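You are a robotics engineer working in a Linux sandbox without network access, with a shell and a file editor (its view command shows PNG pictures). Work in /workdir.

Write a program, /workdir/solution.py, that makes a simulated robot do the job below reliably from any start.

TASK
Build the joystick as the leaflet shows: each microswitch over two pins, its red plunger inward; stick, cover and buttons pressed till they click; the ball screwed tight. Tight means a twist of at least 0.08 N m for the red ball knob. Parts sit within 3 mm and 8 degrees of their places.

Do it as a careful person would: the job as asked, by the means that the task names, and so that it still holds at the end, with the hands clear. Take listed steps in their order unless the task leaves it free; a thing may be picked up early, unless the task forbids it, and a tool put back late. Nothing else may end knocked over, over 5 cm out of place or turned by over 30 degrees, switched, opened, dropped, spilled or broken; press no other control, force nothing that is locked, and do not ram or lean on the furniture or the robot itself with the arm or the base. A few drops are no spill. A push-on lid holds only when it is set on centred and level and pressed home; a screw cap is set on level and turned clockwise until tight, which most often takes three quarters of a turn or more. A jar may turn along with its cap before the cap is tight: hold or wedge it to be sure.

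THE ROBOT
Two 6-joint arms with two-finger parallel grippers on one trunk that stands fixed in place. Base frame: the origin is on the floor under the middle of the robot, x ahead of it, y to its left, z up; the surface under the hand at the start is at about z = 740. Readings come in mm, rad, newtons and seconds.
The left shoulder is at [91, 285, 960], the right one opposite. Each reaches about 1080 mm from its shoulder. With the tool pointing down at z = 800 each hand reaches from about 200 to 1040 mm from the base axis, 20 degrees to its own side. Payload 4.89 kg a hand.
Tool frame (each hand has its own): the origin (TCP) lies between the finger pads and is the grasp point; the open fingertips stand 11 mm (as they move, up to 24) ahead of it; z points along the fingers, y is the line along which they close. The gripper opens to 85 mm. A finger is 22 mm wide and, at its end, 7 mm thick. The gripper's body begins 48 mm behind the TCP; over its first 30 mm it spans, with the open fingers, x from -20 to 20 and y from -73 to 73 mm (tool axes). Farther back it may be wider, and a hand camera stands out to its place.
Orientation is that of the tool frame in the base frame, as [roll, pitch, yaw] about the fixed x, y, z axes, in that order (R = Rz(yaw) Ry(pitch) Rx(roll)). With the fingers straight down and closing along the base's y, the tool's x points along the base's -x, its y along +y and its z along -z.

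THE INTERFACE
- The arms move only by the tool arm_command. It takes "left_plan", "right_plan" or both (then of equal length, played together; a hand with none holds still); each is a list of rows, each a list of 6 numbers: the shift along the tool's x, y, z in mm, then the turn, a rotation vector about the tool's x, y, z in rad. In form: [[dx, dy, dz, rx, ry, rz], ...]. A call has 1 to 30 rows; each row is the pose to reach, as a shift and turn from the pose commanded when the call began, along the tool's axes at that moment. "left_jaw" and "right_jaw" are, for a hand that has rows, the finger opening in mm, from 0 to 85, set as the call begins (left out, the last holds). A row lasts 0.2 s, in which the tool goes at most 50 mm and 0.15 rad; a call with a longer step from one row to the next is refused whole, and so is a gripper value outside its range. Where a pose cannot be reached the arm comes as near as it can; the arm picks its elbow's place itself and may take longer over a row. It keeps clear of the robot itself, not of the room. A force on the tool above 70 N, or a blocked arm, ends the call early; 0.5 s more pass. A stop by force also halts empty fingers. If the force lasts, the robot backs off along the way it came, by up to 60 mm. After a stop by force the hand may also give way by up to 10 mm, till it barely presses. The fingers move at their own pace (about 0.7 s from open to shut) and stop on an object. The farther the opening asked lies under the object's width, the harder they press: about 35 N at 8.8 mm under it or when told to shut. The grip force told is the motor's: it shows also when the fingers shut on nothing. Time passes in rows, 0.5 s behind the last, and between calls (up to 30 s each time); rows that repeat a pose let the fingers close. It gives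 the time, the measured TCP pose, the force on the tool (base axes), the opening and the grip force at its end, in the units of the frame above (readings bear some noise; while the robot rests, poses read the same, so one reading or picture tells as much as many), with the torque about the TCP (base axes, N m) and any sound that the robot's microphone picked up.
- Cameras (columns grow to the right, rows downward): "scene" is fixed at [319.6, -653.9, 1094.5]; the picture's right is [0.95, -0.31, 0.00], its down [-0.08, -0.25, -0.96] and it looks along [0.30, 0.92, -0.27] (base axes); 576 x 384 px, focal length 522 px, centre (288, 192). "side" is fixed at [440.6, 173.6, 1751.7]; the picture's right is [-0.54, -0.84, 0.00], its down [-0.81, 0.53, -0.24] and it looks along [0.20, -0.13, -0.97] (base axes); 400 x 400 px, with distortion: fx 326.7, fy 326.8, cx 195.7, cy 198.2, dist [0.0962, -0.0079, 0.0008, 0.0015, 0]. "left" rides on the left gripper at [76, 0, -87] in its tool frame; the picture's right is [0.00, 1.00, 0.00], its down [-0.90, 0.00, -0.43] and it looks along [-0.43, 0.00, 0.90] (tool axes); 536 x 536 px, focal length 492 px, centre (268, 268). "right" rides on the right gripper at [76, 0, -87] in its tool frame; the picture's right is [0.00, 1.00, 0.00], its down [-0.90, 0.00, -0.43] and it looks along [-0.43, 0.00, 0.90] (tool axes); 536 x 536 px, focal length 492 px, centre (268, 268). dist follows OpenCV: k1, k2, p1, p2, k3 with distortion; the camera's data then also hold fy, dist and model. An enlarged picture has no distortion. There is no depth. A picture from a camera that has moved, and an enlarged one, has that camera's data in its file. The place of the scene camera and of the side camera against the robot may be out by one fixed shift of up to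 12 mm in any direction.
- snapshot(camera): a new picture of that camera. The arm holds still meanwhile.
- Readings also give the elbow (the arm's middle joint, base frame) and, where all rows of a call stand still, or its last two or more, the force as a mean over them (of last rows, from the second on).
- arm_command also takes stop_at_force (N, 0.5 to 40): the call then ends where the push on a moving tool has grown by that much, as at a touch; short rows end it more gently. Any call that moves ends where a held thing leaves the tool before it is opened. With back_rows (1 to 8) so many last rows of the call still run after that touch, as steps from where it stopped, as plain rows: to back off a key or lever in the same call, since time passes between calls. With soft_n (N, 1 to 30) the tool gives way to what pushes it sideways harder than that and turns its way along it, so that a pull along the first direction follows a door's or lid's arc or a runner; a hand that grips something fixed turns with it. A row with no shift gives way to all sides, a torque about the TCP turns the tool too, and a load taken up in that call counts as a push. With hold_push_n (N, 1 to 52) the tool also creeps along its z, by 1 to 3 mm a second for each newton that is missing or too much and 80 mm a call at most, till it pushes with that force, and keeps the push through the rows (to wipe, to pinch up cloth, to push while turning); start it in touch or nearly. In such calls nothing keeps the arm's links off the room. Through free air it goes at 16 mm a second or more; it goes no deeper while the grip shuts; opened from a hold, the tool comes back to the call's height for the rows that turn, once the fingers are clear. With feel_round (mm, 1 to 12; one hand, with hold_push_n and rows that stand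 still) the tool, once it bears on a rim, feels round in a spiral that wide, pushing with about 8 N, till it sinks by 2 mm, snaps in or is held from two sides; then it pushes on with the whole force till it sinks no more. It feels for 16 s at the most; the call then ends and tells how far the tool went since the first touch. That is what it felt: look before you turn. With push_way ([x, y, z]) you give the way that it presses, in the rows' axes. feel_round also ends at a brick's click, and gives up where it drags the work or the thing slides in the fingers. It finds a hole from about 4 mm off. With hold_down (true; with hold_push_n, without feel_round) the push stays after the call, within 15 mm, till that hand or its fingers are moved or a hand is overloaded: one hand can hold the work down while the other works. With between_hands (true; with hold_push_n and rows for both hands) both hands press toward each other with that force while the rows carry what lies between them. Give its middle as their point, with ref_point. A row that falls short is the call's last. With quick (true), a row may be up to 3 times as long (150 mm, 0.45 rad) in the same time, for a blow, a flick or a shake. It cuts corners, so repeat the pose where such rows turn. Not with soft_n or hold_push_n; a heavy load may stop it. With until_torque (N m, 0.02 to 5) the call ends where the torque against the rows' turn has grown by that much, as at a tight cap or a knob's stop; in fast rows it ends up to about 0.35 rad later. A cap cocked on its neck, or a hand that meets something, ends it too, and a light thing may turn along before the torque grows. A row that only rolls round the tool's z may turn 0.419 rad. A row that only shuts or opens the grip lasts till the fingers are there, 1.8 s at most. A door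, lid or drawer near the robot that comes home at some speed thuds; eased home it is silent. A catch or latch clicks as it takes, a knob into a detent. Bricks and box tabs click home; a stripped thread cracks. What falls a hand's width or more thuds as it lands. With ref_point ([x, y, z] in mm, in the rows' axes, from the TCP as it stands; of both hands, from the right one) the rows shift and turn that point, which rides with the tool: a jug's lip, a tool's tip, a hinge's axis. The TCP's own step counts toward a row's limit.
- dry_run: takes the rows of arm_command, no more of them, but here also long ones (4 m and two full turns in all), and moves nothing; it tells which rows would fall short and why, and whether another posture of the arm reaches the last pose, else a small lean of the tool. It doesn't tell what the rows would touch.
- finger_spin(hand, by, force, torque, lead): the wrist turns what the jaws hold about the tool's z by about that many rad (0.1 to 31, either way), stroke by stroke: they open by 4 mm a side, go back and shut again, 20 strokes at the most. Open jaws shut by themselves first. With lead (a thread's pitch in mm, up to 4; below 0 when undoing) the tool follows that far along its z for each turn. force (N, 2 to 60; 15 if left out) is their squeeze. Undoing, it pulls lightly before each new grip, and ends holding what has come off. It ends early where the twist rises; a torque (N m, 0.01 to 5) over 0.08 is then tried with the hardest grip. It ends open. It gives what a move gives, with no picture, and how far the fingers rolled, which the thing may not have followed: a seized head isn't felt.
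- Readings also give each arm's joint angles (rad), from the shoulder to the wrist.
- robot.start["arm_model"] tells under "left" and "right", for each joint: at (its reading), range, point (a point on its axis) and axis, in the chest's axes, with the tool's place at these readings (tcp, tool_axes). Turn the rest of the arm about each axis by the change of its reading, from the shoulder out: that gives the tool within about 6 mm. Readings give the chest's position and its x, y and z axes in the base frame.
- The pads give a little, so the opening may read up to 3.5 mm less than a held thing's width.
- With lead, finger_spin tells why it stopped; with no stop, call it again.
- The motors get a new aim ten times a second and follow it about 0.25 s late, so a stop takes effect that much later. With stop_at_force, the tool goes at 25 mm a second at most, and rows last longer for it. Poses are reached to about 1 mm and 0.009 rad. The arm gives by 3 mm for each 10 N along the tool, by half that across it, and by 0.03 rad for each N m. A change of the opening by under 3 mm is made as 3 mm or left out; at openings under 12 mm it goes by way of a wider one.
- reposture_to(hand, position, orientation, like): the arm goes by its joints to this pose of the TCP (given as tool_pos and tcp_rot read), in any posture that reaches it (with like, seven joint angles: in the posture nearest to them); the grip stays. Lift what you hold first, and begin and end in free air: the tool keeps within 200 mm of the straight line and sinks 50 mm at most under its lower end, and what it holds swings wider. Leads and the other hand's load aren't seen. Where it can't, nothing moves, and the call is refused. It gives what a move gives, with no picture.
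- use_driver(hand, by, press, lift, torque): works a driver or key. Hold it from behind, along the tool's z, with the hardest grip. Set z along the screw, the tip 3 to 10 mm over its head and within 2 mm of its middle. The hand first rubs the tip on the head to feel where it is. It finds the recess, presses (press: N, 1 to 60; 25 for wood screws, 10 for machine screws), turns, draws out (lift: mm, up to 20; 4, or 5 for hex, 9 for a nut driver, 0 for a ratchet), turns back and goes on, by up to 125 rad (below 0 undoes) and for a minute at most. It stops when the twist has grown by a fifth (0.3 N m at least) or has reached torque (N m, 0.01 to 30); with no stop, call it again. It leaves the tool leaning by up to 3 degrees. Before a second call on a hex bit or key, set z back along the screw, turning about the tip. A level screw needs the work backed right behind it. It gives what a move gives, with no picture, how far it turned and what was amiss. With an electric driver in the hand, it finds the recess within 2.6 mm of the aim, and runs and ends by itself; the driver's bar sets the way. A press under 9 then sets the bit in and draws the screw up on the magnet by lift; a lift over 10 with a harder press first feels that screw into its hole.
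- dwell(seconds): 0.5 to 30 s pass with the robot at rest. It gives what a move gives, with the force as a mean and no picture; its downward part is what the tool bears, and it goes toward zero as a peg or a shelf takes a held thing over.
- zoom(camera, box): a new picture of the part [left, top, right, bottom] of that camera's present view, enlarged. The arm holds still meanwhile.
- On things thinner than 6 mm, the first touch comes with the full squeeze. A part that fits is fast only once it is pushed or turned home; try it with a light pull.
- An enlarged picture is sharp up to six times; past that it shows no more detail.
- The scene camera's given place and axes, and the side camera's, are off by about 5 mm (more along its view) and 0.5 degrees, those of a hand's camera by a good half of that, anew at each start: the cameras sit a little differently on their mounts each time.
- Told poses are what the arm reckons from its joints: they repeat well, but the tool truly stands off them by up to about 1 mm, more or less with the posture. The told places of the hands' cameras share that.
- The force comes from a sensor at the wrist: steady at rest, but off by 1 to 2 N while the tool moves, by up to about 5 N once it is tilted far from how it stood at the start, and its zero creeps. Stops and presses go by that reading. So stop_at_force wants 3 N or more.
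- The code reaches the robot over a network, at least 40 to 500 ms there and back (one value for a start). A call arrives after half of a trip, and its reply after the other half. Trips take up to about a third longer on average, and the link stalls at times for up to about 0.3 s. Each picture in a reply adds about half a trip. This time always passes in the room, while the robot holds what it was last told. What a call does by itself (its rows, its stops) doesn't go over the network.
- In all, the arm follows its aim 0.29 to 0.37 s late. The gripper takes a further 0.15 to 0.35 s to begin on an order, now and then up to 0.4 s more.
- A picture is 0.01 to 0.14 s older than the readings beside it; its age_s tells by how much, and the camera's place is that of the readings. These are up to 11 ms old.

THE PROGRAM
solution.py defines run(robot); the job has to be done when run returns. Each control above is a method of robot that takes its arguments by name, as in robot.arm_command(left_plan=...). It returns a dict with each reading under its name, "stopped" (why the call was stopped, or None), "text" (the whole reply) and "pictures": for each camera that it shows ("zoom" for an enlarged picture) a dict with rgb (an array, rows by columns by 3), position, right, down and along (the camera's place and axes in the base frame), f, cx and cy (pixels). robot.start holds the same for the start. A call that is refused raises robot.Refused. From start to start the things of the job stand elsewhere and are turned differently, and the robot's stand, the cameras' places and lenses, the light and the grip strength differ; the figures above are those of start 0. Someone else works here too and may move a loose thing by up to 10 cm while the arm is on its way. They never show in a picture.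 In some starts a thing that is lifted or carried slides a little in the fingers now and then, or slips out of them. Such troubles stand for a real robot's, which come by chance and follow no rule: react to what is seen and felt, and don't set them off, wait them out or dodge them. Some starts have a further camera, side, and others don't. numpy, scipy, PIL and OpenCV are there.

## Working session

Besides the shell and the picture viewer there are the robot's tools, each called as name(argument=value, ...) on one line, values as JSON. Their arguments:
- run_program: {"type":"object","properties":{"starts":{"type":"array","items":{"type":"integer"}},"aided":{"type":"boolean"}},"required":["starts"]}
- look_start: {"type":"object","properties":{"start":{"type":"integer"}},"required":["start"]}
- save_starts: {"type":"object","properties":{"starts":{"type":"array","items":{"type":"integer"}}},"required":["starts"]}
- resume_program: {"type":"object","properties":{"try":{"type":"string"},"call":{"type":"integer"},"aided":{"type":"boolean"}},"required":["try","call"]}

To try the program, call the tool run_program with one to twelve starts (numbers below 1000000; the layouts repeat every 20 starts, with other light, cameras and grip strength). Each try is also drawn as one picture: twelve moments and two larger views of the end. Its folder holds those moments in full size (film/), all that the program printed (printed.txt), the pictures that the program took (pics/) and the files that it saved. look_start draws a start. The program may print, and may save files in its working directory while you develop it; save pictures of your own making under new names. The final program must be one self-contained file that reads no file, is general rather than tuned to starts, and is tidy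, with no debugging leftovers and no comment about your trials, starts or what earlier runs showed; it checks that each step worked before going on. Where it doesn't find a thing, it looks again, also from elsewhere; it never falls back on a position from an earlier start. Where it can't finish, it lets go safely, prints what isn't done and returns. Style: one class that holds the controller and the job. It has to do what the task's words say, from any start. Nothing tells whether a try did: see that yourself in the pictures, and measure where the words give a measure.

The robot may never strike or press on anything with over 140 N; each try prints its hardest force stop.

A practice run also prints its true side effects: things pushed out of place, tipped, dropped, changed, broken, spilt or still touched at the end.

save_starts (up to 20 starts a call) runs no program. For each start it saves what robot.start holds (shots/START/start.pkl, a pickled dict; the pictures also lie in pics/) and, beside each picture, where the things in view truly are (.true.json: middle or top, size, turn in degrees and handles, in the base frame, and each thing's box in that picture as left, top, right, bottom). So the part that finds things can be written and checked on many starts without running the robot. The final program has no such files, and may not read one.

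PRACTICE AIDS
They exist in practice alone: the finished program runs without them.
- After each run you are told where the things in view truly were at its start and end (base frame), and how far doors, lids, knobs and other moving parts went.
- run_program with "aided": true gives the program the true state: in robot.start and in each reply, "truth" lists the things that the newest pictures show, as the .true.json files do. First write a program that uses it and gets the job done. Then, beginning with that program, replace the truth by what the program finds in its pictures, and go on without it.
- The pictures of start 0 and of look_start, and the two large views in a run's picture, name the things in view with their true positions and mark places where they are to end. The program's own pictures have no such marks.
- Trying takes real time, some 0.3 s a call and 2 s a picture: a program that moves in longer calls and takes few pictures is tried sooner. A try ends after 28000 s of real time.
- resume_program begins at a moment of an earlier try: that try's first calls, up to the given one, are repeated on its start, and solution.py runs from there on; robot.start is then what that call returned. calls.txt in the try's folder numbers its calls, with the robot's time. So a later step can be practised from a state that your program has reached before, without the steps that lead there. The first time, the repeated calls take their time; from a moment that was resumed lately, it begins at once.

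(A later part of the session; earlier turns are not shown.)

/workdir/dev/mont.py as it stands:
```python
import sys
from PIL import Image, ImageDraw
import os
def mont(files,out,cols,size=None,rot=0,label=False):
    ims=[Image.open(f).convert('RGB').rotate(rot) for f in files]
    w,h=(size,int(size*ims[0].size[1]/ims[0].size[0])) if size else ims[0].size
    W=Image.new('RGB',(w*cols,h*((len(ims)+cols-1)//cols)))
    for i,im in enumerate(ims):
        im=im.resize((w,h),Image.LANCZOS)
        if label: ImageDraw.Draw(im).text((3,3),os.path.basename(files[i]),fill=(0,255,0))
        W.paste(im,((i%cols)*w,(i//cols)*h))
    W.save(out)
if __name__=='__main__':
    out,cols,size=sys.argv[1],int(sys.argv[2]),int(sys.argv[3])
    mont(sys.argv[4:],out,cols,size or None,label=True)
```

View /workdir/pics/p1.png

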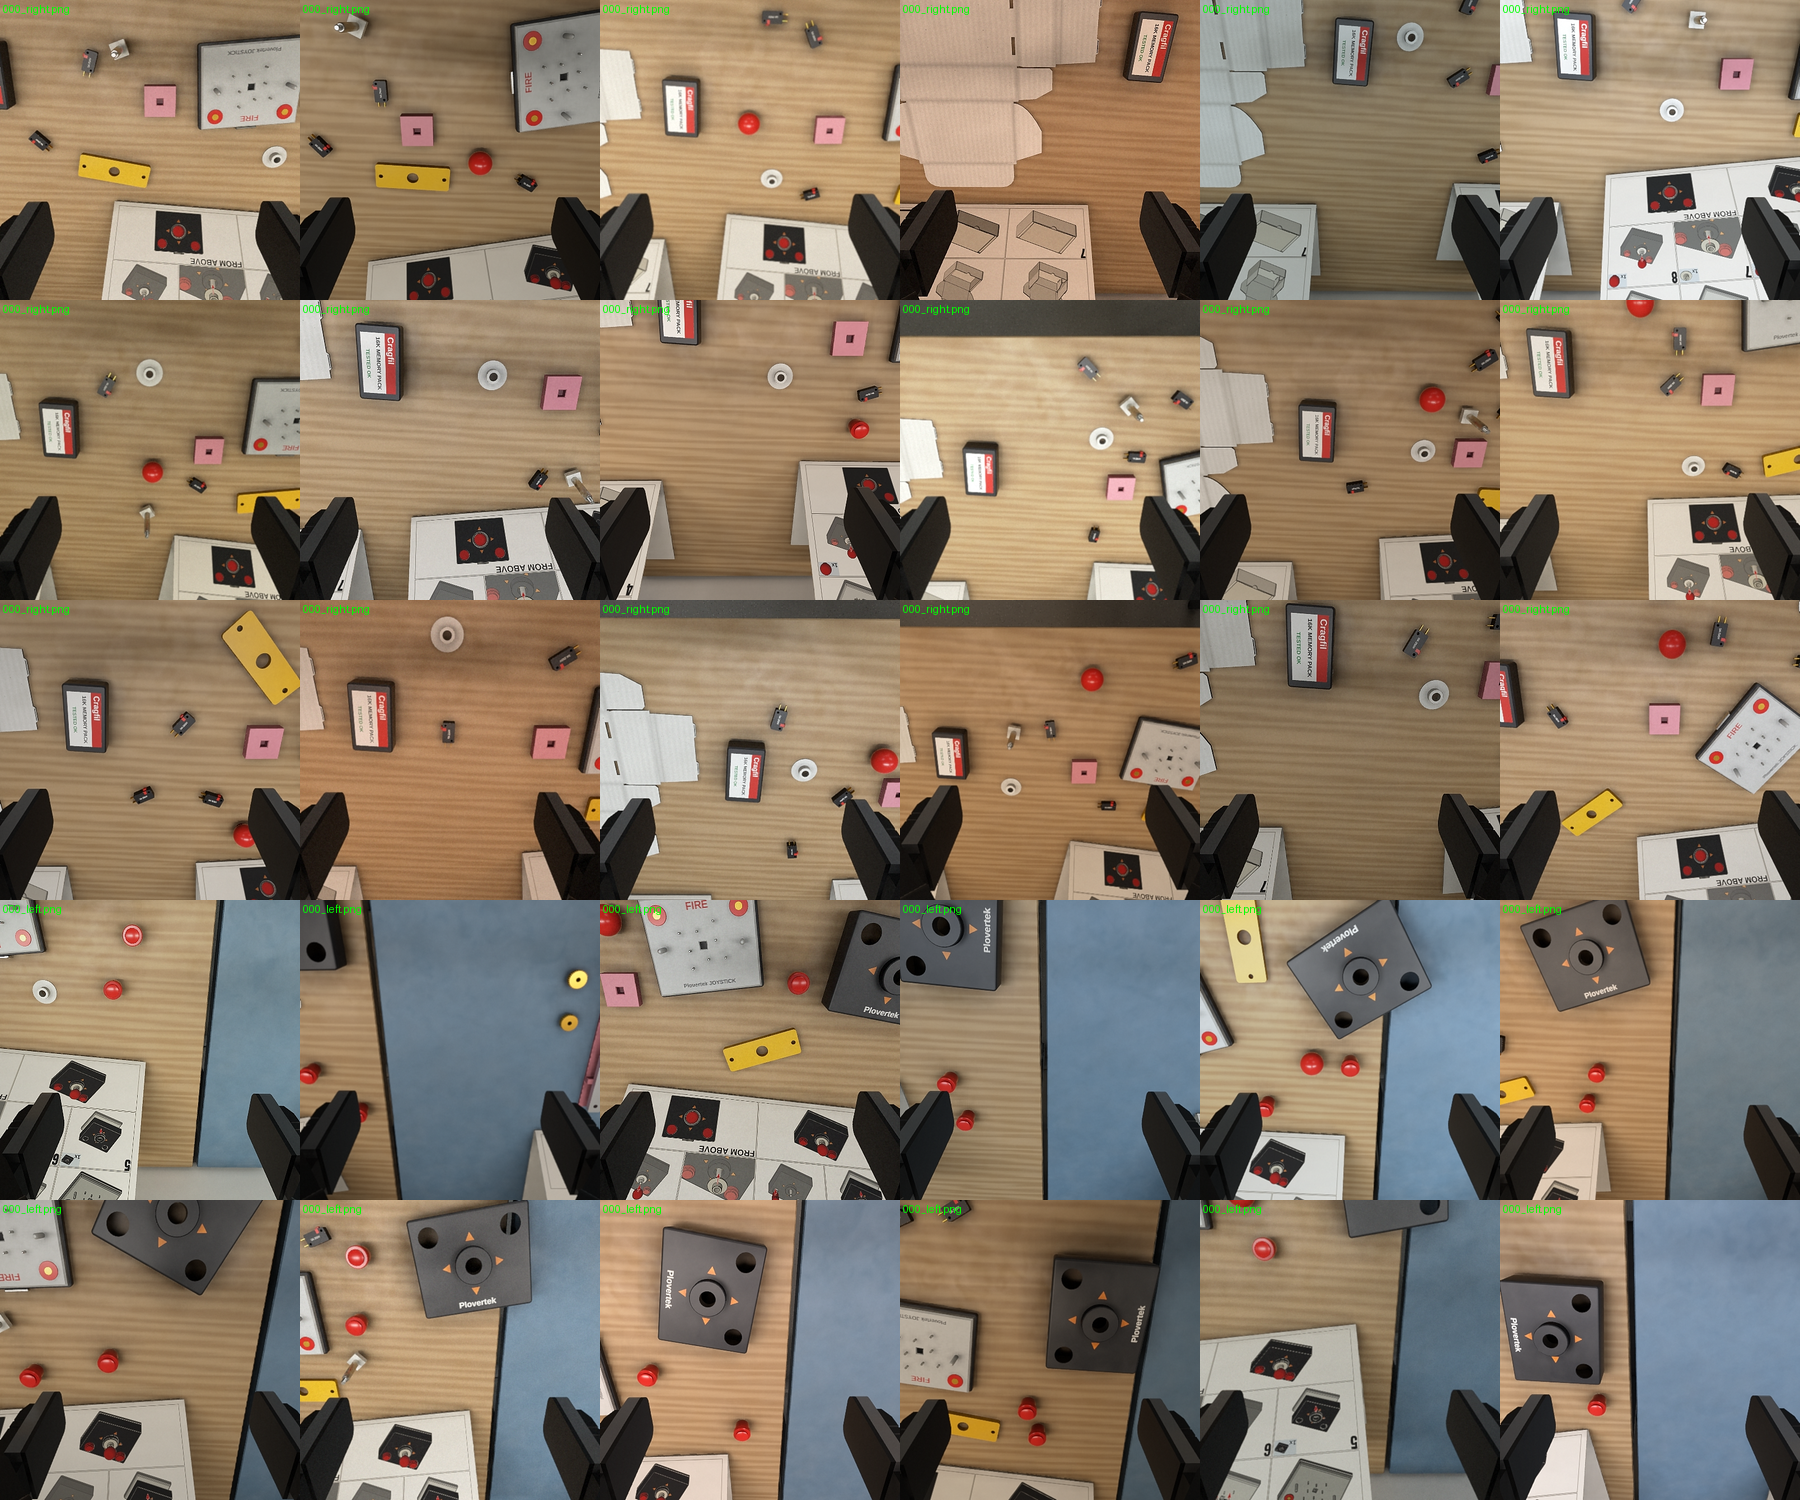

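```bash
cd /workdir; cat > dev/lib0.py <<'E'
import numpy as np, cv2, json, time
from scipy.spatial.transform import Rotation as Rot
CAM = np.array([76., 0, -87]); ALONG = np.array([-0.43, 0, 0.903])
def rz(a): return Rot.from_euler('z', a).as_matrix()
def down(yaw=0.0, pitch=0.0):
    return Rot.from_euler('ZY', [yaw, pitch], degrees=True).as_matrix() @ np.diag([-1.0, 1.0, -1.0])
def wrap(a): return (a + np.pi) % (2*np.pi) - np.pi
def heading(R): return np.arctan2(-R[0,1], R[1,1])
SIDE={'left':1,'right':-1}
def mid_yaw(h,p):
    dx,dy=p[0]-60,420-SIDE[h]*p[1]
    return -SIDE[h]*(np.arctan2(dy,dx)-np.arcsin(min(1,133.5/np.hypot(dx,dy))))
class Ctl:
    def __init__(s, robot, limit=300):
        s.r = robot; s.last = robot.start; s.n = 0; s.limit=limit; s.t0=time.time()
    def pose(s, h):
        return np.array(s.last[h+'_tool_pos'], float), Rot.from_euler('xyz', s.last[h+'_tcp_rot']).as_matrix()
    def call(s, name, **kw):
        s.n+=1
        if s.n>s.limit or s.last['time_s']>900 or time.time()-s.t0>1500: raise RuntimeError('budget')
        out = getattr(s.r, name)(**kw)
        if 'left_tool_pos' in out: s.last = out
        return out
    def rows(s, h, p, R, step=45., n=0):
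        p0, R0 = s.pose(h); p=np.asarray(p,float)
        c0,c1=mid_yaw(h,p0),mid_yaw(h,p)
        dy=(c1+wrap(heading(R)-c1))-(c0+wrap(heading(R0)-c0))
        w=Rot.from_matrix(R0.T@rz(-dy)@R).as_rotvec()
        n=max(n,1,int(np.ceil(max(np.linalg.norm(p-p0)/step,np.hypot(dy,np.linalg.norm(w))/0.13))))
        return [list(np.r_[R0.T@(p-p0)*t, Rot.from_matrix(R0.T@rz(dy*t)@R0@Rot.from_rotvec(w*t).as_matrix()).as_rotvec()]) for t in np.arange(1,n+1)/n]
    def move(s, h, p, R=None, jaw=None, step=45., settle=0, **kw):
        if R is None: R = s.pose(h)[1]
        for _ in range(3):
            rows = s.rows(h, p, R, step); rows+=[rows[-1]]*settle
            a = {h+'_plan': rows[:30]}
            if jaw is not None: a[h+'_jaw'] = jaw
            out = s.call('arm_command', **a, **kw)
            if len(rows) <= 30 or out['stopped']: break
        return out
    def both(s, goals, settle=0):
        n=min(30-settle,max(len(s.rows(h,*g)) for h,g in goals.items()))
        a={}
        for h,g in goals.items():
            r=s.rows(h,*g,n=n)[:n]; a[h+'_plan']=r+[r[-1]]*settle
        return s.call('arm_command',**a)
    def save(s, pic, name):
        cv2.imwrite(name+'.png', pic['rgb'][..., ::-1])
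        d={k: (np.asarray(v).tolist()) for k, v in pic.items() if k != 'rgb'}
        d['read']={k:v for k,v in s.last.items() if k.endswith(('tool_pos','tcp_rot','finger_gap'))}
        json.dump(d, open(name+'.json', 'w'))
    def snap(s, cam, name=None):
        out = s.call('snapshot', camera=cam); pic = out['pictures'][cam]
        if name: s.save(pic, name)
        return pic
    def zoom(s, cam, box, name=None):
        out = s.call('zoom', camera=cam, box=[int(round(b)) for b in box]); pic = out['pictures']['zoom']
        if name: s.save(pic, name)
        return pic
def project(pic, P):
    d = np.asarray(P, float) - pic['position']
    z = d @ pic['along']
    return np.stack([pic['cx'] + pic['f']*(d@pic['right'])/z, pic['cy'] + pic['f']*(d@pic['down'])/z], -1)
def view_pose(target, dist, pitch, yaw):
    R = down(yaw,pitch)
    cam = np.asarray(target, float) - dist * (R @ ALONG)
    return cam - R @ CAM, R
def zoom_at(c, h, P, size_mm, name):
    p, R = c.pose(h)
    pic = dict(position=p + R@CAM, along=R@ALONG, right=R@np.array([0,1.,0]), down=R@np.array([-0.903,0,-0.43]), f=492, cx=268, cy=268)
    u = project(pic, P); r = max(45, 492*size_mm/2/((np.asarray(P)-pic['position'])@pic['along']))
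    r=min(r,267); u=np.clip(u,r,536-r)
    return c.zoom(h, [u[0]-r, u[1]-r, u[0]+r, u[1]+r], name)
def brief(c,h,tag):
    L=c.last
    print(tag, L['time_s'], round(time.time()-c.t0), L['stopped'], L[h+'_tool_pos'], L[h+'_tcp_rot'], L[h+'_wrist_force'], 'gap', L[h+'_finger_gap'], L[h+'_finger_force'], [l for l in L['text'].split('\n') if not l.startswith(('left','right','chest','time'))])
E
cat dev/lib0.py > solution.py; cat >> solution.py <<'E'

def run(robot):
    c = Ctl(robot,limit=170)
    T = robot.start['truth']
    g = lambda n: [t for t in T if t['name']==n][0]
    park={'left':[450,480,1000],'right':[450,-480,1000]}
    c.both({h:view_pose([620,200*SIDE[h],740],520,15,0) for h in SIDE},settle=1); brief(c,'left','survey')
    for h in SIDE: c.snap(h,'survey_'+h)
    B=np.array(g('joystick base')['centre'])
    for h,o in (('left','right'),('right','left')):
        c.both({h:([B[0],B[1],880],down(0)),o:(park[o],down(0))},settle=2)
        for k,y in enumerate([0,-90,90]):
            R=down(y)
            c.move(h,np.r_[B[:2],880]-(R@[20,0,0]),R,settle=2); brief(c,h,'cal')
            zoom_at(c,h,[B[0],B[1],757],180,f'cal_{h}{k}')
    h='right'
    c.move(h,[B[0],B[1],830],down(40)); brief(c,h,'servo')
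    for i in range(2): c.call('dwell',seconds=0.5); brief(c,h,'dwell')
    for d in [(0,0,10),(0,0,10),(0,0,-10),(0,0,-10),(0,0,5),(.3,0,0),(.3,0,0),(.3,0,0),(-.3,0,0),(-.3,0,0),(0,.5,0),(0,.5,0),(0,-1,0),(0,-1,0)]:
        c.call('arm_command',right_plan=[list(d)+[0,0,0]]*2); brief(c,h,str(d))
    c.move(h,[B[0],B[1],900],down(0))
    if abs(B[0]-617)>2: return
    for n,h,tip,op,sq in [('steel stick','right',785,30,0),('red ball knob','right',750,55,24),('yellow gate plate','right',742,60,30),('white dust washer','left',744,45,8),('red fire button','left',760,50,18),('joystick cover','left',779,65,34)]:
        t=g(n); P=np.array(t['centre']); yaw=(t['yaw']+90)%180-90
        if n in('white dust washer','red fire button','joystick cover'): yaw=0
        if n=='red ball knob': yaw=90
        o='left' if h=='right' else 'right'
        R=down(yaw); nm=n.split()[-1]
        c.both({o:(park[o],down(0)),h:([P[0],P[1],900],R)})
        c.move(h,[P[0],P[1],tip+24+35],R,jaw=op,settle=2)
        c.snap(h,nm+'_pre')
        c.move(h,[P[0],P[1],tip+24],R,step=15); brief(c,h,nm+' down')
        c.call('arm_command',**{h+'_plan':[[0]*6],h+'_jaw':sq}); brief(c,h,nm+' grip')
        c.move(h,[P[0],P[1],900],R); brief(c,h,nm+' lift')
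        c.snap(h,nm+'_held')
        s=1 if h=='right' else -1
        Q=np.array([620,-60*s,1000.]); Z=Q-[0,0,35]
        c.move(h,Q,down(-60*s))
        for k,pitch in enumerate([-64.5,-105]):
            p,R2=view_pose(Z,300 if k<1 else 280,pitch,-60*s)
            c.move(o,p,R2)
            zoom_at(c,o,Z,{'plate':130,'cover':200,'stick':110}.get(nm,60),nm+f'_side{k}')
        c.move(o,park[o],down(0))
        c.move(h,[P[0],P[1],900],R)
        c.move(h,[P[0],P[1],tip+24+10],R)
        c.move(h,[P[0],P[1],tip+24],R,step=5);brief(c,h,nm+' back')
        c.call('arm_command',**{h+'_plan':[[0]*6],h+'_jaw':op})
        c.move(h,[P[0],P[1],900],R)
E
```

```text
(no output)
```

run_program(starts=[10,4,11], aided=true)

```text
start 10: the program ran to its end; ended at 241 s after 143 calls; force stops 1, the hardest at 70 N; side effects: none; picture: runs/005_start10/film.png
truly, at the start (base frame, mm): joystick base middle [617.0, 14.0, 761.0], turned -90.0 degrees; microswitch middle [488.0, -137.0, 745.0], turned -145.0 degrees; microswitch middle [462.0, -210.0, 745.0], turned 118.0 degrees; microswitch middle [467.0, -40.0, 745.0], turned -165.0 degrees; microswitch middle [431.0, 117.0, 745.0], turned -143.0 degrees; yellow gate plate middle [676.0, -235.0, 744.0], turned 84.0 degrees; white dust washer middle [430.0, 56.0, 746.0], turned 180.0 degrees; steel stick middle [587.0, -261.0, 778.0], turned 18.0 degrees; joystick cover middle [548.0, 206.0, 764.0], turned -91.0 degrees; red fire button middle [649.0, 282.0, 755.0], turned 45.0 degrees; red fire button middle [676.0, 122.0, 755.0], turned 61.0 degrees; red ball knob middle [536.0, -266.0, 758.0], turned -88.0 degrees; pink stick holder middle [613.0, -114.0, 747.0], turned -90.0 degrees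; black memory pack middle [575.0, -345.0, 753.0], turned -4.0 degrees; white mailer left inner wall middle [545.0, -441.0, 741.0], turned to 0.0 degrees (shut 90.0, open 0.0); joystick leaflet middle [888.0, -37.0, 873.0], turned -85.0 degrees
truly, at the end (base frame, mm): joystick base middle [695.0, 17.0, 761.0], turned -91.0 degrees; microswitch middle [488.0, -137.0, 745.0], turned -145.0 degrees; microswitch middle [462.0, -210.0, 745.0], turned 118.0 degrees; microswitch middle [467.0, -40.0, 745.0], turned -165.0 degrees; microswitch middle [431.0, 117.0, 745.0], turned -143.0 degrees; yellow gate plate middle [676.0, -234.0, 744.0], turned 84.0 degrees; white dust washer middle [429.0, 57.0, 746.0], turned 180.0 degrees; steel stick middle [549.0, -280.0, 748.0], turned -152.0 degrees; joystick cover middle [547.0, 207.0, 764.0], turned -91.0 degrees; red fire button middle [650.0, 283.0, 755.0], turned 45.0 degrees; red fire button middle [676.0, 122.0, 755.0], turned 61.0 degrees; red ball knob middle [493.0, -259.0, 757.0], turned -92.0 degrees; white mailer left front ear middle [463.0, -505.0, 741.0], turned to -0.0 degrees (shut 90.0, open 0.0); white mailer left wall top middle [545.0, -470.0, 741.0], turned to 0.0 degrees (shut 90.0, open 0.0); white mailer left outer wall middle [545.0, -500.0, 741.0], turned to -0.0 degrees (shut 90.0, open 0.0); white mailer left inner wall middle [545.0, -441.0, 741.0], turned to 0.0 degrees (shut 90.0, open 0.0)
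truly, parts that move: white mailer left inner wall turns from 90 (shut) to 0 (open) degrees: 0 at the start, 0 to 0 on the way, 0 at the end; white mailer left front ear turns from 90 (shut) to 0 (open) degrees: -0 at the start, -0 to -0 on the way, -0 at the end; white mailer left wall top turns from 90 (shut) to 0 (open) degrees: 0 at the start, 0 to 0 on the way, 0 at the end; white mailer left outer wall turns from 90 (shut) to 0 (open) degrees: -0 at the start, -0 to -0 on the way, -0 at the end
 [675.8, -234.4, 766.1] [3.14, 0.002, -1.67] [-0.7, 0.3, 1.7] gap 40.1 37.4 ['hardest press of base, trunk or arm so far: 64 N', 'stops so far: 2, the hardest at 70 N']
washer down 160.7 88 None [430.3, 55.8, 767.9] [-3.137, -0.002, 3.138] [-0.1, -0.1, 0.1] gap 45.2 0.0 ['hardest press of base, trunk or arm so far: 64 N', 'stops so far: 2, the hardest at 70 N']
washer grip 162.2 89 None [430.2, 55.8, 767.8] [-3.137, -0.002, 3.138] [0.2, 0.0, 0.5] gap 18.1 33.8 ['hardest press of base, trunk or arm so far: 64 N', 'stops so far: 2, the hardest at 70 N']
washer lift 163.8 89 None [429.9, 56.1, 899.9] [3.14, -0.002, 3.14] [-0.4, 1.1, -0.5] gap 18.1 34.0 ['hardest press of base, trunk or arm so far: 64 N', 'stops so far: 2, the hardest at 70 N']
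washer back 181.6 102 None [429.2, 56.1, 768.0] [3.142, 0.0, -3.142] [-0.1, -0.1, 0.6] gap 18.1 34.1 ['hardest press of base, trunk or arm so far: 64 N', 'stops so far: 3, the hardest at 70 N']
button down 190.0 106 None [648.8, 281.7, 784.0] [3.136, 0.0, -3.142] [0.0, -0.6, 0.3] gap 50.0 0.2 ['hardest press of base, trunk or arm so far: 64 N', 'stops so far: 3, the hardest at 70 N']
button grip 191.6 107 None [648.7, 281.6, 784.3] [3.136, 0.0, -3.142] [-0.2, -0.6, 1.1] gap 27.6 36.1 ['hardest press of base, trunk or arm so far: 64 N', 'stops so far: 3, the hardest at 70 N']
button lift 193.0 108 None [649.3, 282.6, 900.0] [-3.138, 0.0, 3.141] [0.0, -0.1, -0.8] gap 27.6 36.6 ['hardest press of base, trunk or arm so far: 64 N', 'stops so far: 3, the hardest at 70 N']
button back 210.7 121 None [649.6, 282.1, 783.9] [3.14, -0.005, -3.14] [-0.6, -0.6, 0.2] gap 27.6 36.2 ['hardest press of base, trunk or arm so far: 64 N', 'stops so far: 3, the hardest at 70 N']
cover down 218.1 125 None [548.3, 205.5, 802.5] [-3.14, 0.004, -3.14] [0.0, 0.2, 0.1] gap 65.5 0.1 ['hardest press of base, trunk or arm so far: 64 N', 'stops so far: 3, the hardest at 70 N']
cover grip 219.7 125 None [548.2, 205.6, 802.6] [-3.14, 0.004, -3.14] [0.4, 0.3, 0.3] gap 44.1 39.9 ['hardest press of base, trunk or arm so far: 64 N', 'stops so far: 3, the hardest at 70 N']
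cover lift 221.1 126 None [547.1, 206.6, 899.7] [-3.14, 0.002, -3.14] [0.0, -0.1, -1.3] gap 44.1 39.6 ['hardest press of base, trunk or arm so far: 64 N', 'stops so far: 3, the hardest at 70 N']
cover back 238.4 138 None [547.4, 205.7, 802.8] [-3.14, -0.004, -3.14] [-1.1, -0.3, 0.9] gap 44.1 39.9 ['hardest press of base, trunk or arm so far: 64 N', 'stops so far: 3, the hardest at 70 N']

start 4: the program ran to its end; ended at 53 s after 35 calls; force stops 0; side effects: none; picture: runs/005_start4/film.png
truly, at the start (base frame, mm): joystick base middle [504.0, 52.0, 761.0], turned 96.0 degrees; microswitch middle [522.0, -133.0, 745.0], turned -121.0 degrees; microswitch middle [392.0, -105.0, 745.0], turned 83.0 degrees; microswitch middle [383.0, -212.0, 745.0], turned -76.0 degrees; microswitch middle [402.0, 206.0, 745.0], turned 5.0 degrees; yellow gate plate middle [655.0, 127.0, 744.0], turned -73.0 degrees; white dust washer middle [460.0, -181.0, 746.0], turned 120.0 degrees; steel stick middle [401.0, 11.0, 778.0], turned 105.0 degrees; joystick cover middle [539.0, 289.0, 764.0], turned 79.0 degrees; red fire button middle [585.0, -132.0, 755.0], turned -111.0 degrees; red fire button middle [552.0, 172.0, 755.0], turned 61.0 degrees; red ball knob middle [478.0, -62.0, 758.0], turned 161.0 degrees; white mailer left back ear middle [577.0, -455.0, 741.0], turned to 0.0 degrees (shut 90.0, open 0.0); white mailer left wall top middle [495.0, -420.0, 741.0], turned to 0.0 degrees (shut 90.0, open 0.0); white mailer left outer wall middle [495.0, -450.0, 741.0], turned to -0.0 degrees (shut 90.0, open 0.0); white mailer left inner wall middle [495.0, -391.0, 741.0], turned to 0.0 degrees (shut 90.0, open 0.0)
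truly, at the end (base frame, mm): joystick base middle [504.0, 52.0, 761.0], turned 96.0 degrees; microswitch middle [522.0, -133.0, 745.0], turned -121.0 degrees; microswitch middle [392.0, -105.0, 745.0], turned 83.0 degrees; microswitch middle [383.0, -212.0, 745.0], turned -76.0 degrees; microswitch middle [402.0, 206.0, 745.0], turned 5.0 degrees; yellow gate plate middle [655.0, 127.0, 744.0], turned -73.0 degrees; white dust washer middle [460.0, -181.0, 746.0], turned 120.0 degrees; steel stick middle [401.0, 11.0, 778.0], turned 105.0 degrees; joystick cover middle [539.0, 289.0, 764.0], turned 79.0 degrees; red fire button middle [585.0, -132.0, 755.0], turned -111.0 degrees; red fire button middle [552.0, 172.0, 755.0], turned 61.0 degrees; red ball knob middle [478.0, -62.0, 758.0], turned 161.0 degrees; pink stick holder middle [563.0, -64.0, 747.0], turned -90.0 degrees; joystick leaflet middle [838.0, 111.0, 873.0], turned -98.0 degrees; black memory pack middle [525.0, -295.0, 753.0], turned -4.0 degrees
truly, parts that move: white mailer left back ear turns from 90 (shut) to 0 (open) degrees: 0 at the start, 0 to 0 on the way, 0 at the end; white mailer left wall top turns from 90 (shut) to 0 (open) degrees: 0 at the start, 0 to 0 on the way, 0 at the end; white mailer left outer wall turns from 90 (shut) to 0 (open) degrees: -0 at the start, -0 to -0 on the way, -0 at the end; white mailer left inner wall turns from 90 (shut) to 0 (open) degrees: 0 at the start, 0 to 0 on the way, 0 at the end; white mailer left front ear turns from 90 (shut) to 0 (open) degrees: -0 at the start, -0 to -0 on the way, -0 at the end
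survey 2.1 1 None [576.3, 200.3, 1147.5] [-3.141, -0.262, 3.142] [0.9, -0.9, -0.8] gap 85.1 0.0 []
cal 6.3 4 None [523.7, 51.9, 879.5] [3.138, 0.006, -3.136] [-0.2, 0.0, -0.3] gap 85.1 0.0 []
cal 10.1 6 None [504.2, 32.7, 880.8] [-3.14, 0.002, 1.565] [0.7, 0.4, -0.3] gap 85.1 0.0 []
cal 16.3 8 None [503.7, 71.3, 879.6] [-3.14, 0.0, -1.573] [-0.1, -0.1, 0.1] gap 85.1 0.0 []
cal 21.4 11 None [524.0, 51.5, 880.3] [3.138, 0.0, 3.14] [0.8, 0.4, 0.0] gap 85.1 0.0 []
cal 25.2 13 None [504.0, 32.4, 880.1] [3.141, 0.001, 1.573] [0.8, 0.4, 0.1] gap 85.1 0.1 []
cal 31.4 16 None [504.2, 71.9, 879.4] [3.14, -0.002, -1.575] [-0.2, -0.9, 0.3] gap 85.1 0.1 []
servo 33.6 18 None [504.6, 51.4, 830.3] [-3.138, 0.002, -2.442] [0.5, 0.1, 0.1] gap 85.1 0.0 []
dwell 34.7 18 None [504.6, 51.5, 830.5] [-3.138, 0.004, -2.44] [0.1, 0.5, 0.1] gap 85.1 0.1 []
dwell 35.7 19 None [504.6, 51.5, 830.5] [-3.138, 0.004, -2.44] [0.2, 0.0, 0.2] gap 85.1 0.0 []
(0, 0, 10) 36.8 19 None [504.7, 51.7, 820.9] [-3.138, 0.004, -2.44] [0.9, -0.6, 0.5] gap 85.1 0.1 []
(0, 0, 10) 37.9 20 None [504.6, 51.7, 810.2] [-3.138, 0.002, -2.44] [0.1, -0.5, 0.8] gap 85.1 0.1 []
(0, 0, -10) 38.9 20 None [504.5, 51.5, 820.1] [-3.138, 0.004, -2.44] [-0.2, -0.1, 0.0] gap 85.1 0.0 []
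(0, 0, -10) 40.0 21 None [504.3, 51.3, 830.6] [-3.138, 0.004, -2.44] [0.2, 0.1, -0.1] gap 85.1 0.2 []
(0, 0, 5) 41.1 21 None [504.4, 51.5, 825.2] [-3.138, 0.004, -2.44] [0.6, -0.7, 0.7] gap 85.1 0.1 []
(0.3, 0, 0) 42.2 21 None [504.4, 51.5, 825.2] [-3.138, 0.004, -2.44] [0.8, -0.4, 0.2] gap 85.1 0.0 []
(0.3, 0, 0) 43.2 22 None [504.4, 51.5, 825.2] [-3.138, 0.004, -2.44] [0.8, -0.6, 0.4] gap 85.1 0.1 []
(0.3, 0, 0) 44.3 22 None [503.6, 50.9, 825.1] [-3.138, 0.004, -2.44] [0.8, -0.7, 0.4] gap 85.1 0.1 []
(-0.3, 0, 0) 45.5 23 None [503.6, 50.9, 825.1] [-3.138, 0.004, -2.44] [1.1, -0.6, 0.6] gap 85.1 0.0 []
(-0.3, 0, 0) 46.6 23 None [504.3, 51.5, 825.2] [-3.138, 0.004, -2.44] [0.5, -0.7, 0.8] gap 85.1 0.1 []
(0, 0.5, 0) 47.6 24 None [503.8, 52.3, 825.3] [-3.138, 0.004, -2.44] [0.6, -0.5, 0.5] gap 85.1 0.1 []
(0, 0.5, 0) 48.7 24 None [503.8, 52.3, 825.3] [-3.138, 0.004, -2.44] [0.8, -0.5, 0.5] gap 85.1 0.1 []
(0, -1, 0) 49.8 25 None [504.1, 51.5, 825.2] [-3.138, 0.004, -2.44] [0.5, -0.3, 0.5] gap 85.1 0.2 []
(0, -1, 0) 50.9 25 None [504.8, 50.6, 825.3] [-3.138, 0.004, -2.44] [0.3, -0.5, -0.1] gap 85.1 0.0 []

start 11: the program ran to its end; ended at 64 s after 35 calls; force stops 0; side effects: none; picture: runs/005_start11/film.png
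truly, at the start (base frame, mm): joystick base middle [703.0, -22.0, 761.0], turned -75.0 degrees; microswitch middle [654.0, -147.0, 745.0], turned 86.0 degrees; microswitch middle [564.0, -86.0, 745.0], turned -123.0 degrees; microswitch middle [817.0, -199.0, 745.0], turned -11.0 degrees; microswitch middle [519.0, -229.0, 745.0], turned -135.0 degrees; yellow gate plate middle [593.0, 99.0, 744.0], turned 1.0 degrees; white dust washer middle [625.0, -202.0, 746.0], turned -95.0 degrees; steel stick middle [568.0, -169.0, 778.0], turned -136.0 degrees; joystick cover middle [634.0, 245.0, 764.0], turned -59.0 degrees; red fire button middle [848.0, 96.0, 755.0], turned 73.0 degrees; red fire button middle [771.0, 233.0, 755.0], turned 91.0 degrees; red ball knob middle [767.0, 176.0, 758.0], turned 139.0 degrees; black memory pack middle [675.0, -395.0, 753.0], turned -4.0 degrees; pink stick holder middle [713.0, -164.0, 747.0], turned -90.0 degrees; white mailer left inner wall middle [645.0, -491.0, 741.0], turned to 0.0 degrees (shut 90.0, open 0.0); white mailer left wall top middle [645.0, -520.0, 741.0], turned to 0.0 degrees (shut 90.0, open 0.0)
truly, at the end (base frame, mm): joystick base middle [703.0, -22.0, 761.0], turned -75.0 degrees; microswitch middle [654.0, -147.0, 745.0], turned 86.0 degrees; microswitch middle [564.0, -86.0, 745.0], turned -123.0 degrees; microswitch middle [817.0, -199.0, 745.0], turned -11.0 degrees; microswitch middle [519.0, -229.0, 745.0], turned -135.0 degrees; yellow gate plate middle [593.0, 99.0, 744.0], turned 1.0 degrees; white dust washer middle [625.0, -202.0, 746.0], turned -95.0 degrees; steel stick middle [568.0, -169.0, 778.0], turned -136.0 degrees; joystick cover middle [634.0, 245.0, 764.0], turned -59.0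 degrees; red fire button middle [848.0, 96.0, 755.0], turned 73.0 degrees; red fire button middle [771.0, 233.0, 755.0], turned 91.0 degrees; red ball knob middle [767.0, 176.0, 758.0], turned 139.0 degrees; pink stick holder middle [713.0, -164.0, 747.0], turned -90.0 degrees; joystick leaflet middle [1002.0, 8.0, 873.0], turned -93.0 degrees; black memory pack middle [675.0, -395.0, 753.0], turned -4.0 degrees
truly, parts that move: white mailer left inner wall turns from 90 (shut) to 0 (open) degrees: 0 at the start, 0 to 0 on the way, 0 at the end; white mailer left wall top turns from 90 (shut) to 0 (open) degrees: 0 at the start, 0 to 0 on the way, 0 at the end; white mailer left front ear turns from 90 (shut) to 0 (open) degrees: -0 at the start, -0 to -0 on the way, -0 at the end
survey 1.9 1 None [575.9, 200.2, 1147.2] [3.141, -0.258, -3.141] [0.1, 0.2, -0.3] gap 85.3 0.1 []
cal 7.6 4 None [723.6, -21.7, 879.7] [-3.136, 0.006, 3.14] [0.1, -0.2, 0.1] gap 85.3 0.1 []
cal 12.2 6 None [702.9, -42.3, 880.1] [-3.138, -0.002, 1.574] [0.3, -0.5, 0.3] gap 85.3 0.0 []
cal 19.1 9 None [703.5, -2.2, 880.1] [3.14, 0.0, -1.574] [0.3, -0.7, 0.2] gap 85.3 0.1 []
cal 25.2 12 None [723.3, -21.8, 880.1] [-3.14, 0.002, -3.14] [-0.3, -0.8, -0.3] gap 85.3 0.1 []
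cal 29.7 15 None [703.0, -42.0, 880.3] [-3.131, -0.002, 1.567] [0.4, 0.0, -0.6] gap 85.3 0.1 []
cal 36.6 18 None [703.2, -2.0, 879.7] [-3.138, 0.0, -1.564] [1.0, -0.9, -0.8] gap 85.3 0.0 []
servo 39.5 19 None [702.5, -22.0, 830.1] [-3.14, -0.002, -2.449] [1.2, -0.2, 1.4] gap 85.3 0.0 []
dwell 40.8 20 None [702.5, -22.0, 830.1] [-3.14, -0.002, -2.447] [1.5, -0.1, 1.1] gap 85.3 0.0 []
dwell 42.2 20 None [702.5, -22.0, 830.1] [-3.14, -0.002, -2.447] [1.6, 0.3, 1.2] gap 85.3 0.1 []
(0, 0, 10) 43.6 21 None [702.6, -22.1, 820.6] [-3.14, -0.002, -2.447] [0.3, -0.9, 0.3] gap 85.3 0.0 []
(0, 0, 10) 44.9 21 None [702.9, -22.2, 810.3] [-3.14, -0.002, -2.447] [0.3, -1.2, 0.4] gap 85.3 0.0 []
(0, 0, -10) 46.3 22 None [702.9, -22.2, 820.7] [-3.14, -0.002, -2.447] [0.1, -0.2, -1.4] gap 85.3 0.1 []
(0, 0, -10) 47.6 22 None [702.6, -22.2, 829.7] [-3.14, -0.002, -2.447] [0.9, -0.3, -0.2] gap 85.3 0.1 []
(0, 0, 5) 49.0 23 None [703.0, -22.1, 825.6] [-3.14, -0.002, -2.447] [-0.3, -0.1, 0.6] gap 85.3 0.1 []
(0.3, 0, 0) 50.3 24 None [702.9, -22.1, 825.6] [-3.14, -0.002, -2.447] [0.0, -0.1, 0.7] gap 85.3 0.0 []
(0.3, 0, 0) 51.7 24 None [702.9, -22.1, 825.6] [-3.14, -0.002, -2.447] [0.3, 0.3, 0.9] gap 85.3 0.1 []
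(0.3, 0, 0) 53.0 25 None [701.9, -22.4, 825.5] [-3.14, -0.002, -2.447] [0.3, -0.5, 0.3] gap 85.3 0.0 []
(-0.3, 0, 0) 54.4 25 None [701.9, -22.4, 825.5] [-3.14, -0.002, -2.447] [0.5, -1.0, 0.3] gap 85.3 0.1 []
(-0.3, 0, 0) 55.7 26 None [703.0, -22.1, 825.5] [-3.14, -0.002, -2.447] [0.1, -0.5, 0.7] gap 85.3 0.0 []
(0, 0.5, 0) 57.1 26 None [703.1, -22.1, 825.5] [-3.14, -0.002, -2.447] [0.2, -0.1, 0.4] gap 85.3 0.0 []
(0, 0.5, 0) 58.5 27 None [701.7, -21.6, 825.3] [-3.14, -0.002, -2.447] [0.0, -0.7, 0.5] gap 85.3 0.2 []
(0, -1, 0) 59.9 27 None [702.2, -22.6, 825.4] [-3.14, -0.002, -2.447] [0.5, -0.4, 0.6] gap 85.3 0.0 []
(0, -1, 0) 61.2 28 None [703.7, -23.2, 825.4] [-3.14, -0.002, -2.447] [0.8, -1.3, 0.0] gap 85.3 0.1 []
```

```bash
cd /workdir; ls -d runs/*; for d in runs/*_start{4,11}; do stat -c '%y %n' $d/survey_left.png $d/cal_right2.png; done; d=$(ls -d runs/*_start10|tail -1); stat -c '%y %n' $d/survey_left.png $d/cover_side1.png;  cat $d/printed.txt | cut -c1-150
```

```text
runs/002_start10
runs/003_start10
runs/004_start10
runs/005_start10
runs/005_start11
runs/005_start4
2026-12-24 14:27:18.577834733 +0000 runs/005_start4/survey_left.png
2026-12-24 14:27:33.905834044 +0000 runs/005_start4/cal_right2.png
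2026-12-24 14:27:19.393834696 +0000 runs/005_start11/survey_left.png
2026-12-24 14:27:36.241833940 +0000 runs/005_start11/cal_right2.png
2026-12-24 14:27:18.769834724 +0000 runs/005_start10/survey_left.png
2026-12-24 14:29:30.089828827 +0000 runs/005_start10/cover_side1.png
survey 1.8 1 None [576.3, 199.8, 1147.8] [3.14, -0.258, 3.14] [-1.0, 1.4, 0.2] gap 85.1 0.0 []
cal 6.4 4 None [636.9, 14.1, 880.4] [-3.141, -0.003, 3.142] [-0.1, -0.4, -0.6] gap 85.1 0.1 []
cal 10.4 6 None [616.7, -5.9, 879.9] [3.141, 0.003, 1.573] [0.3, -0.5, -0.1] gap 85.1 0.0 []
cal 17.0 9 None [617.0, 33.8, 879.7] [-3.14, 0.002, -1.573] [0.0, -1.2, -0.7] gap 85.1 0.1 []
cal 22.4 12 None [637.3, 13.9, 879.9] [3.141, -0.002, 3.141] [-0.8, 0.0, -0.1] gap 85.1 0.1 []
cal 26.4 14 None [616.7, -5.6, 880.0] [3.14, 0.005, 1.574] [-0.2, 0.0, -0.2] gap 85.1 0.1 []
cal 32.8 17 None [617.5, 33.7, 880.2] [-3.14, 0.004, -1.576] [-0.4, -0.3, 0.3] gap 85.1 0.0 []
servo 35.2 18 None [616.4, 14.2, 830.0] [3.141, 0.002, -2.438] [-0.3, 0.0, 0.3] gap 85.1 0.1 []
dwell 36.4 19 None [616.4, 14.3, 830.1] [3.142, 0.002, -2.436] [-0.4, -0.1, 0.4] gap 85.1 0.0 []
dwell 37.5 19 None [616.4, 14.3, 830.1] [3.142, 0.002, -2.436] [-0.3, -0.3, 0.3] gap 85.1 0.1 []
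(0, 0, 10) 38.7 20 None [616.5, 14.3, 819.8] [3.142, 0.002, -2.436] [-0.2, -0.1, 0.3] gap 85.1 0.1 []
(0, 0, 10) 39.9 20 None [616.3, 14.1, 810.8] [3.142, 0.002, -2.436] [-0.3, -0.2, 0.2] gap 85.1 0.1 []
(0, 0, -10) 41.1 21 None [616.6, 14.3, 819.8] [3.142, 0.002, -2.436] [-0.2, -0.1, 0.0] gap 85.1 0.1 []
(0, 0, -10) 42.3 21 None [616.4, 14.3, 830.3] [3.142, 0.002, -2.436] [-0.3, -0.1, -0.3] gap 85.1 0.0 []
(0, 0, 5) 43.5 22 None [617.2, 14.5, 825.2] [3.142, 0.002, -2.436] [-0.5, -0.1, 0.2] gap 85.1 0.1 []
(0.3, 0, 0) 44.7 22 None [616.2, 14.2, 825.1] [3.142, 0.002, -2.436] [-0.5, 0.1, -0.1] gap 85.1 0.1 []
(0.3, 0, 0) 45.9 23 None [616.2, 14.2, 825.1] [3.142, 0.002, -2.436] [-0.7, 0.1, 0.0] gap 85.1 0.0 []
(0.3, 0, 0) 47.1 23 None [616.8, 13.3, 825.1] [3.142, 0.002, -2.436] [-0.7, 0.0, 0.5] gap 85.1 0.0 []
(-0.3, 0, 0) 48.2 24 None [616.7, 13.3, 825.1] [3.142, 0.002, -2.436] [-0.7, 0.1, 0.3] gap 85.1 0.0 []
(-0.3, 0, 0) 49.5 24 None [616.2, 14.2, 825.2] [3.142, 0.002, -2.436] [-0.7, -0.1, 0.3] gap 85.1 0.0 []
(0, 0.5, 0) 50.6 25 None [616.3, 14.2, 825.2] [3.142, 0.002, -2.436] [-0.5, -0.1, 0.2] gap 85.1 0.0 []
(0, 0.5, 0) 51.8 25 None [616.3, 14.2, 825.2] [3.142, 0.002, -2.436] [-0.6, -0.2, 0.2] gap 85.1 0.1 []
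(0, -1, 0) 53.0 26 None [616.2, 14.2, 825.2] [3.142, 0.002, -2.436] [-0.6, -0.2, 0.2] gap 85.1 0.1 []
(0, -1, 0) 54.2 26 None [617.5, 13.7, 825.3] [3.142, 0.002, -2.436] [-0.4, 0.1, 0.2] gap 85.1 0.1 []
stick down 62.4 30 None [587.1, -260.9, 808.7] [3.141, 0.004, -2.827] [-0.4, -0.3, 0.1] gap 30.0 0.1 []
stick grip 64.0 31 None [587.0, -260.9, 808.7] [3.141, 0.004, -2.827] [-0.7, -0.1, 0.3] gap 10.1 41.5 []
stick lift 65.4 32 None [587.2, -261.1, 899.9] [3.141, -0.002, -2.827] [-0.5, -0.2, -0.6] gap 10.1 41.4 []
stick back 83.2 45 None [587.1, -261.2, 809.0] [-3.138, -0.004, -2.833] [-0.7, -0.1, -0.1] gap 10.1 41.0 ['hardest press of base, trunk or arm so far:
knob down 92.3 49 None [541.0, -265.3, 790.1] [-3.075, 0.005, -1.573] [-1.0, 0.1, 37.1] gap 58.0 9.4 ['hardest press of base, trunk or arm so far: 36 
knob grip 93.9 50 None [539.2, -264.8, 794.3] [-3.073, 0.007, -1.571] [-9.4, -0.7, 48.8] gap 23.9 0.6 ['hardest press of base, trunk or arm so far: 36
knob lift 95.3 51 None [540.6, -266.1, 879.9] [3.073, -0.01, -1.571] [-0.4, -0.2, -0.3] gap 23.6 0.1 ['hardest press of base, trunk or arm so far: 36 
knob back 118.0 61 stopped in row 5 (right hand): the force on the tool passed its limit at 70 N (the readings are from after the stop); the commanded
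plate down 125.9 65 None [676.1, -235.4, 765.7] [3.138, 0.002, -1.672] [-0.6, -0.4, 0.3] gap 60.4 0.0 ['hardest press of base, trunk or arm so far: 64
plate grip 127.4 65 None [676.1, -235.4, 765.7] [3.138, 0.004, -1.672] [-0.5, -0.2, 0.5] gap 40.1 37.7 ['hardest press of base, trunk or arm so far: 6
plate lift 128.8 66 None [674.8, -234.2, 900.6] [-3.135, -0.001, -1.672] [-0.4, 0.0, -0.7] gap 40.1 38.3 ['hardest press of base, trunk or arm so far:
plate back 150.8 83 None [675.8, -234.4, 766.1] [3.14, 0.002, -1.67] [-0.7, 0.3, 1.7] gap 40.1 37.4 ['hardest press of base, trunk or arm so far: 64 N
washer down 160.7 88 None [430.3, 55.8, 767.9] [-3.137, -0.002, 3.138] [-0.1, -0.1, 0.1] gap 45.2 0.0 ['hardest press of base, trunk or arm so far: 64
washer grip 162.2 89 None [430.2, 55.8, 767.8] [-3.137, -0.002, 3.138] [0.2, 0.0, 0.5] gap 18.1 33.8 ['hardest press of base, trunk or arm so far: 64 
washer lift 163.8 89 None [429.9, 56.1, 899.9] [3.14, -0.002, 3.14] [-0.4, 1.1, -0.5] gap 18.1 34.0 ['hardest press of base, trunk or arm so far: 64 N
washer back 181.6 102 None [429.2, 56.1, 768.0] [3.142, 0.0, -3.142] [-0.1, -0.1, 0.6] gap 18.1 34.1 ['hardest press of base, trunk or arm so far: 64 
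button down 190.0 106 None [648.8, 281.7, 784.0] [3.136, 0.0, -3.142] [0.0, -0.6, 0.3] gap 50.0 0.2 ['hardest press of base, trunk or arm so far: 64 N
button grip 191.6 107 None [648.7, 281.6, 784.3] [3.136, 0.0, -3.142] [-0.2, -0.6, 1.1] gap 27.6 36.1 ['hardest press of base, trunk or arm so far: 64
button lift 193.0 108 None [649.3, 282.6, 900.0] [-3.138, 0.0, 3.141] [0.0, -0.1, -0.8] gap 27.6 36.6 ['hardest press of base, trunk or arm so far: 64
button back 210.7 121 None [649.6, 282.1, 783.9] [3.14, -0.005, -3.14] [-0.6, -0.6, 0.2] gap 27.6 36.2 ['hardest press of base, trunk or arm so far: 6
cover down 218.1 125 None [548.3, 205.5, 802.5] [-3.14, 0.004, -3.14] [0.0, 0.2, 0.1] gap 65.5 0.1 ['hardest press of base, trunk or arm so far: 64 N'
cover grip 219.7 125 None [548.2, 205.6, 802.6] [-3.14, 0.004, -3.14] [0.4, 0.3, 0.3] gap 44.1 39.9 ['hardest press of base, trunk or arm so far: 64 N
cover lift 221.1 126 None [547.1, 206.6, 899.7] [-3.14, 0.002, -3.14] [0.0, -0.1, -1.3] gap 44.1 39.6 ['hardest press of base, trunk or arm so far: 64
cover back 238.4 138 None [547.4, 205.7, 802.8] [-3.14, -0.004, -3.14] [-1.1, -0.3, 0.9] gap 44.1 39.9 ['hardest press of base, trunk or arm so far: 6
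```

```bash
cd /workdir; d=runs/005_start10; grep -h "stopped in row" $d/printed.txt | cut -c1-700; python3 dev/mont.py pics/p1.png 6 320 $d/stick_{pre,held,side0,side1}.png $d/knob_pre.png $d/plate_{pre,held,side0,side1}.png $d/washer_{held,side0,side1}.png $d/button_{pre,held,side0,side1}.png $d/cover_{pre,held,side0,side1}.png $d/cal_left{0,1}.png $d/survey_*.png
```

```text
knob back 118.0 61 stopped in row 5 (right hand): the force on the tool passed its limit at 70 N (the readings are from after the stop); the commanded pose is now the measured one [541.6, -264.7, 784.6] [-3.114, 0.003, -1.569] [-1.0, 0.3, 0.0] gap 27.6 2.9 ['hardest press of base, trunk or arm so far: 64 N', 'stops so far: 1, the hardest at 70 N', 'stopped in row 5 (right hand): the force on the tool passed its limit at 70 N (the readings are from after the stop); the commanded pose is now the measured one']
```

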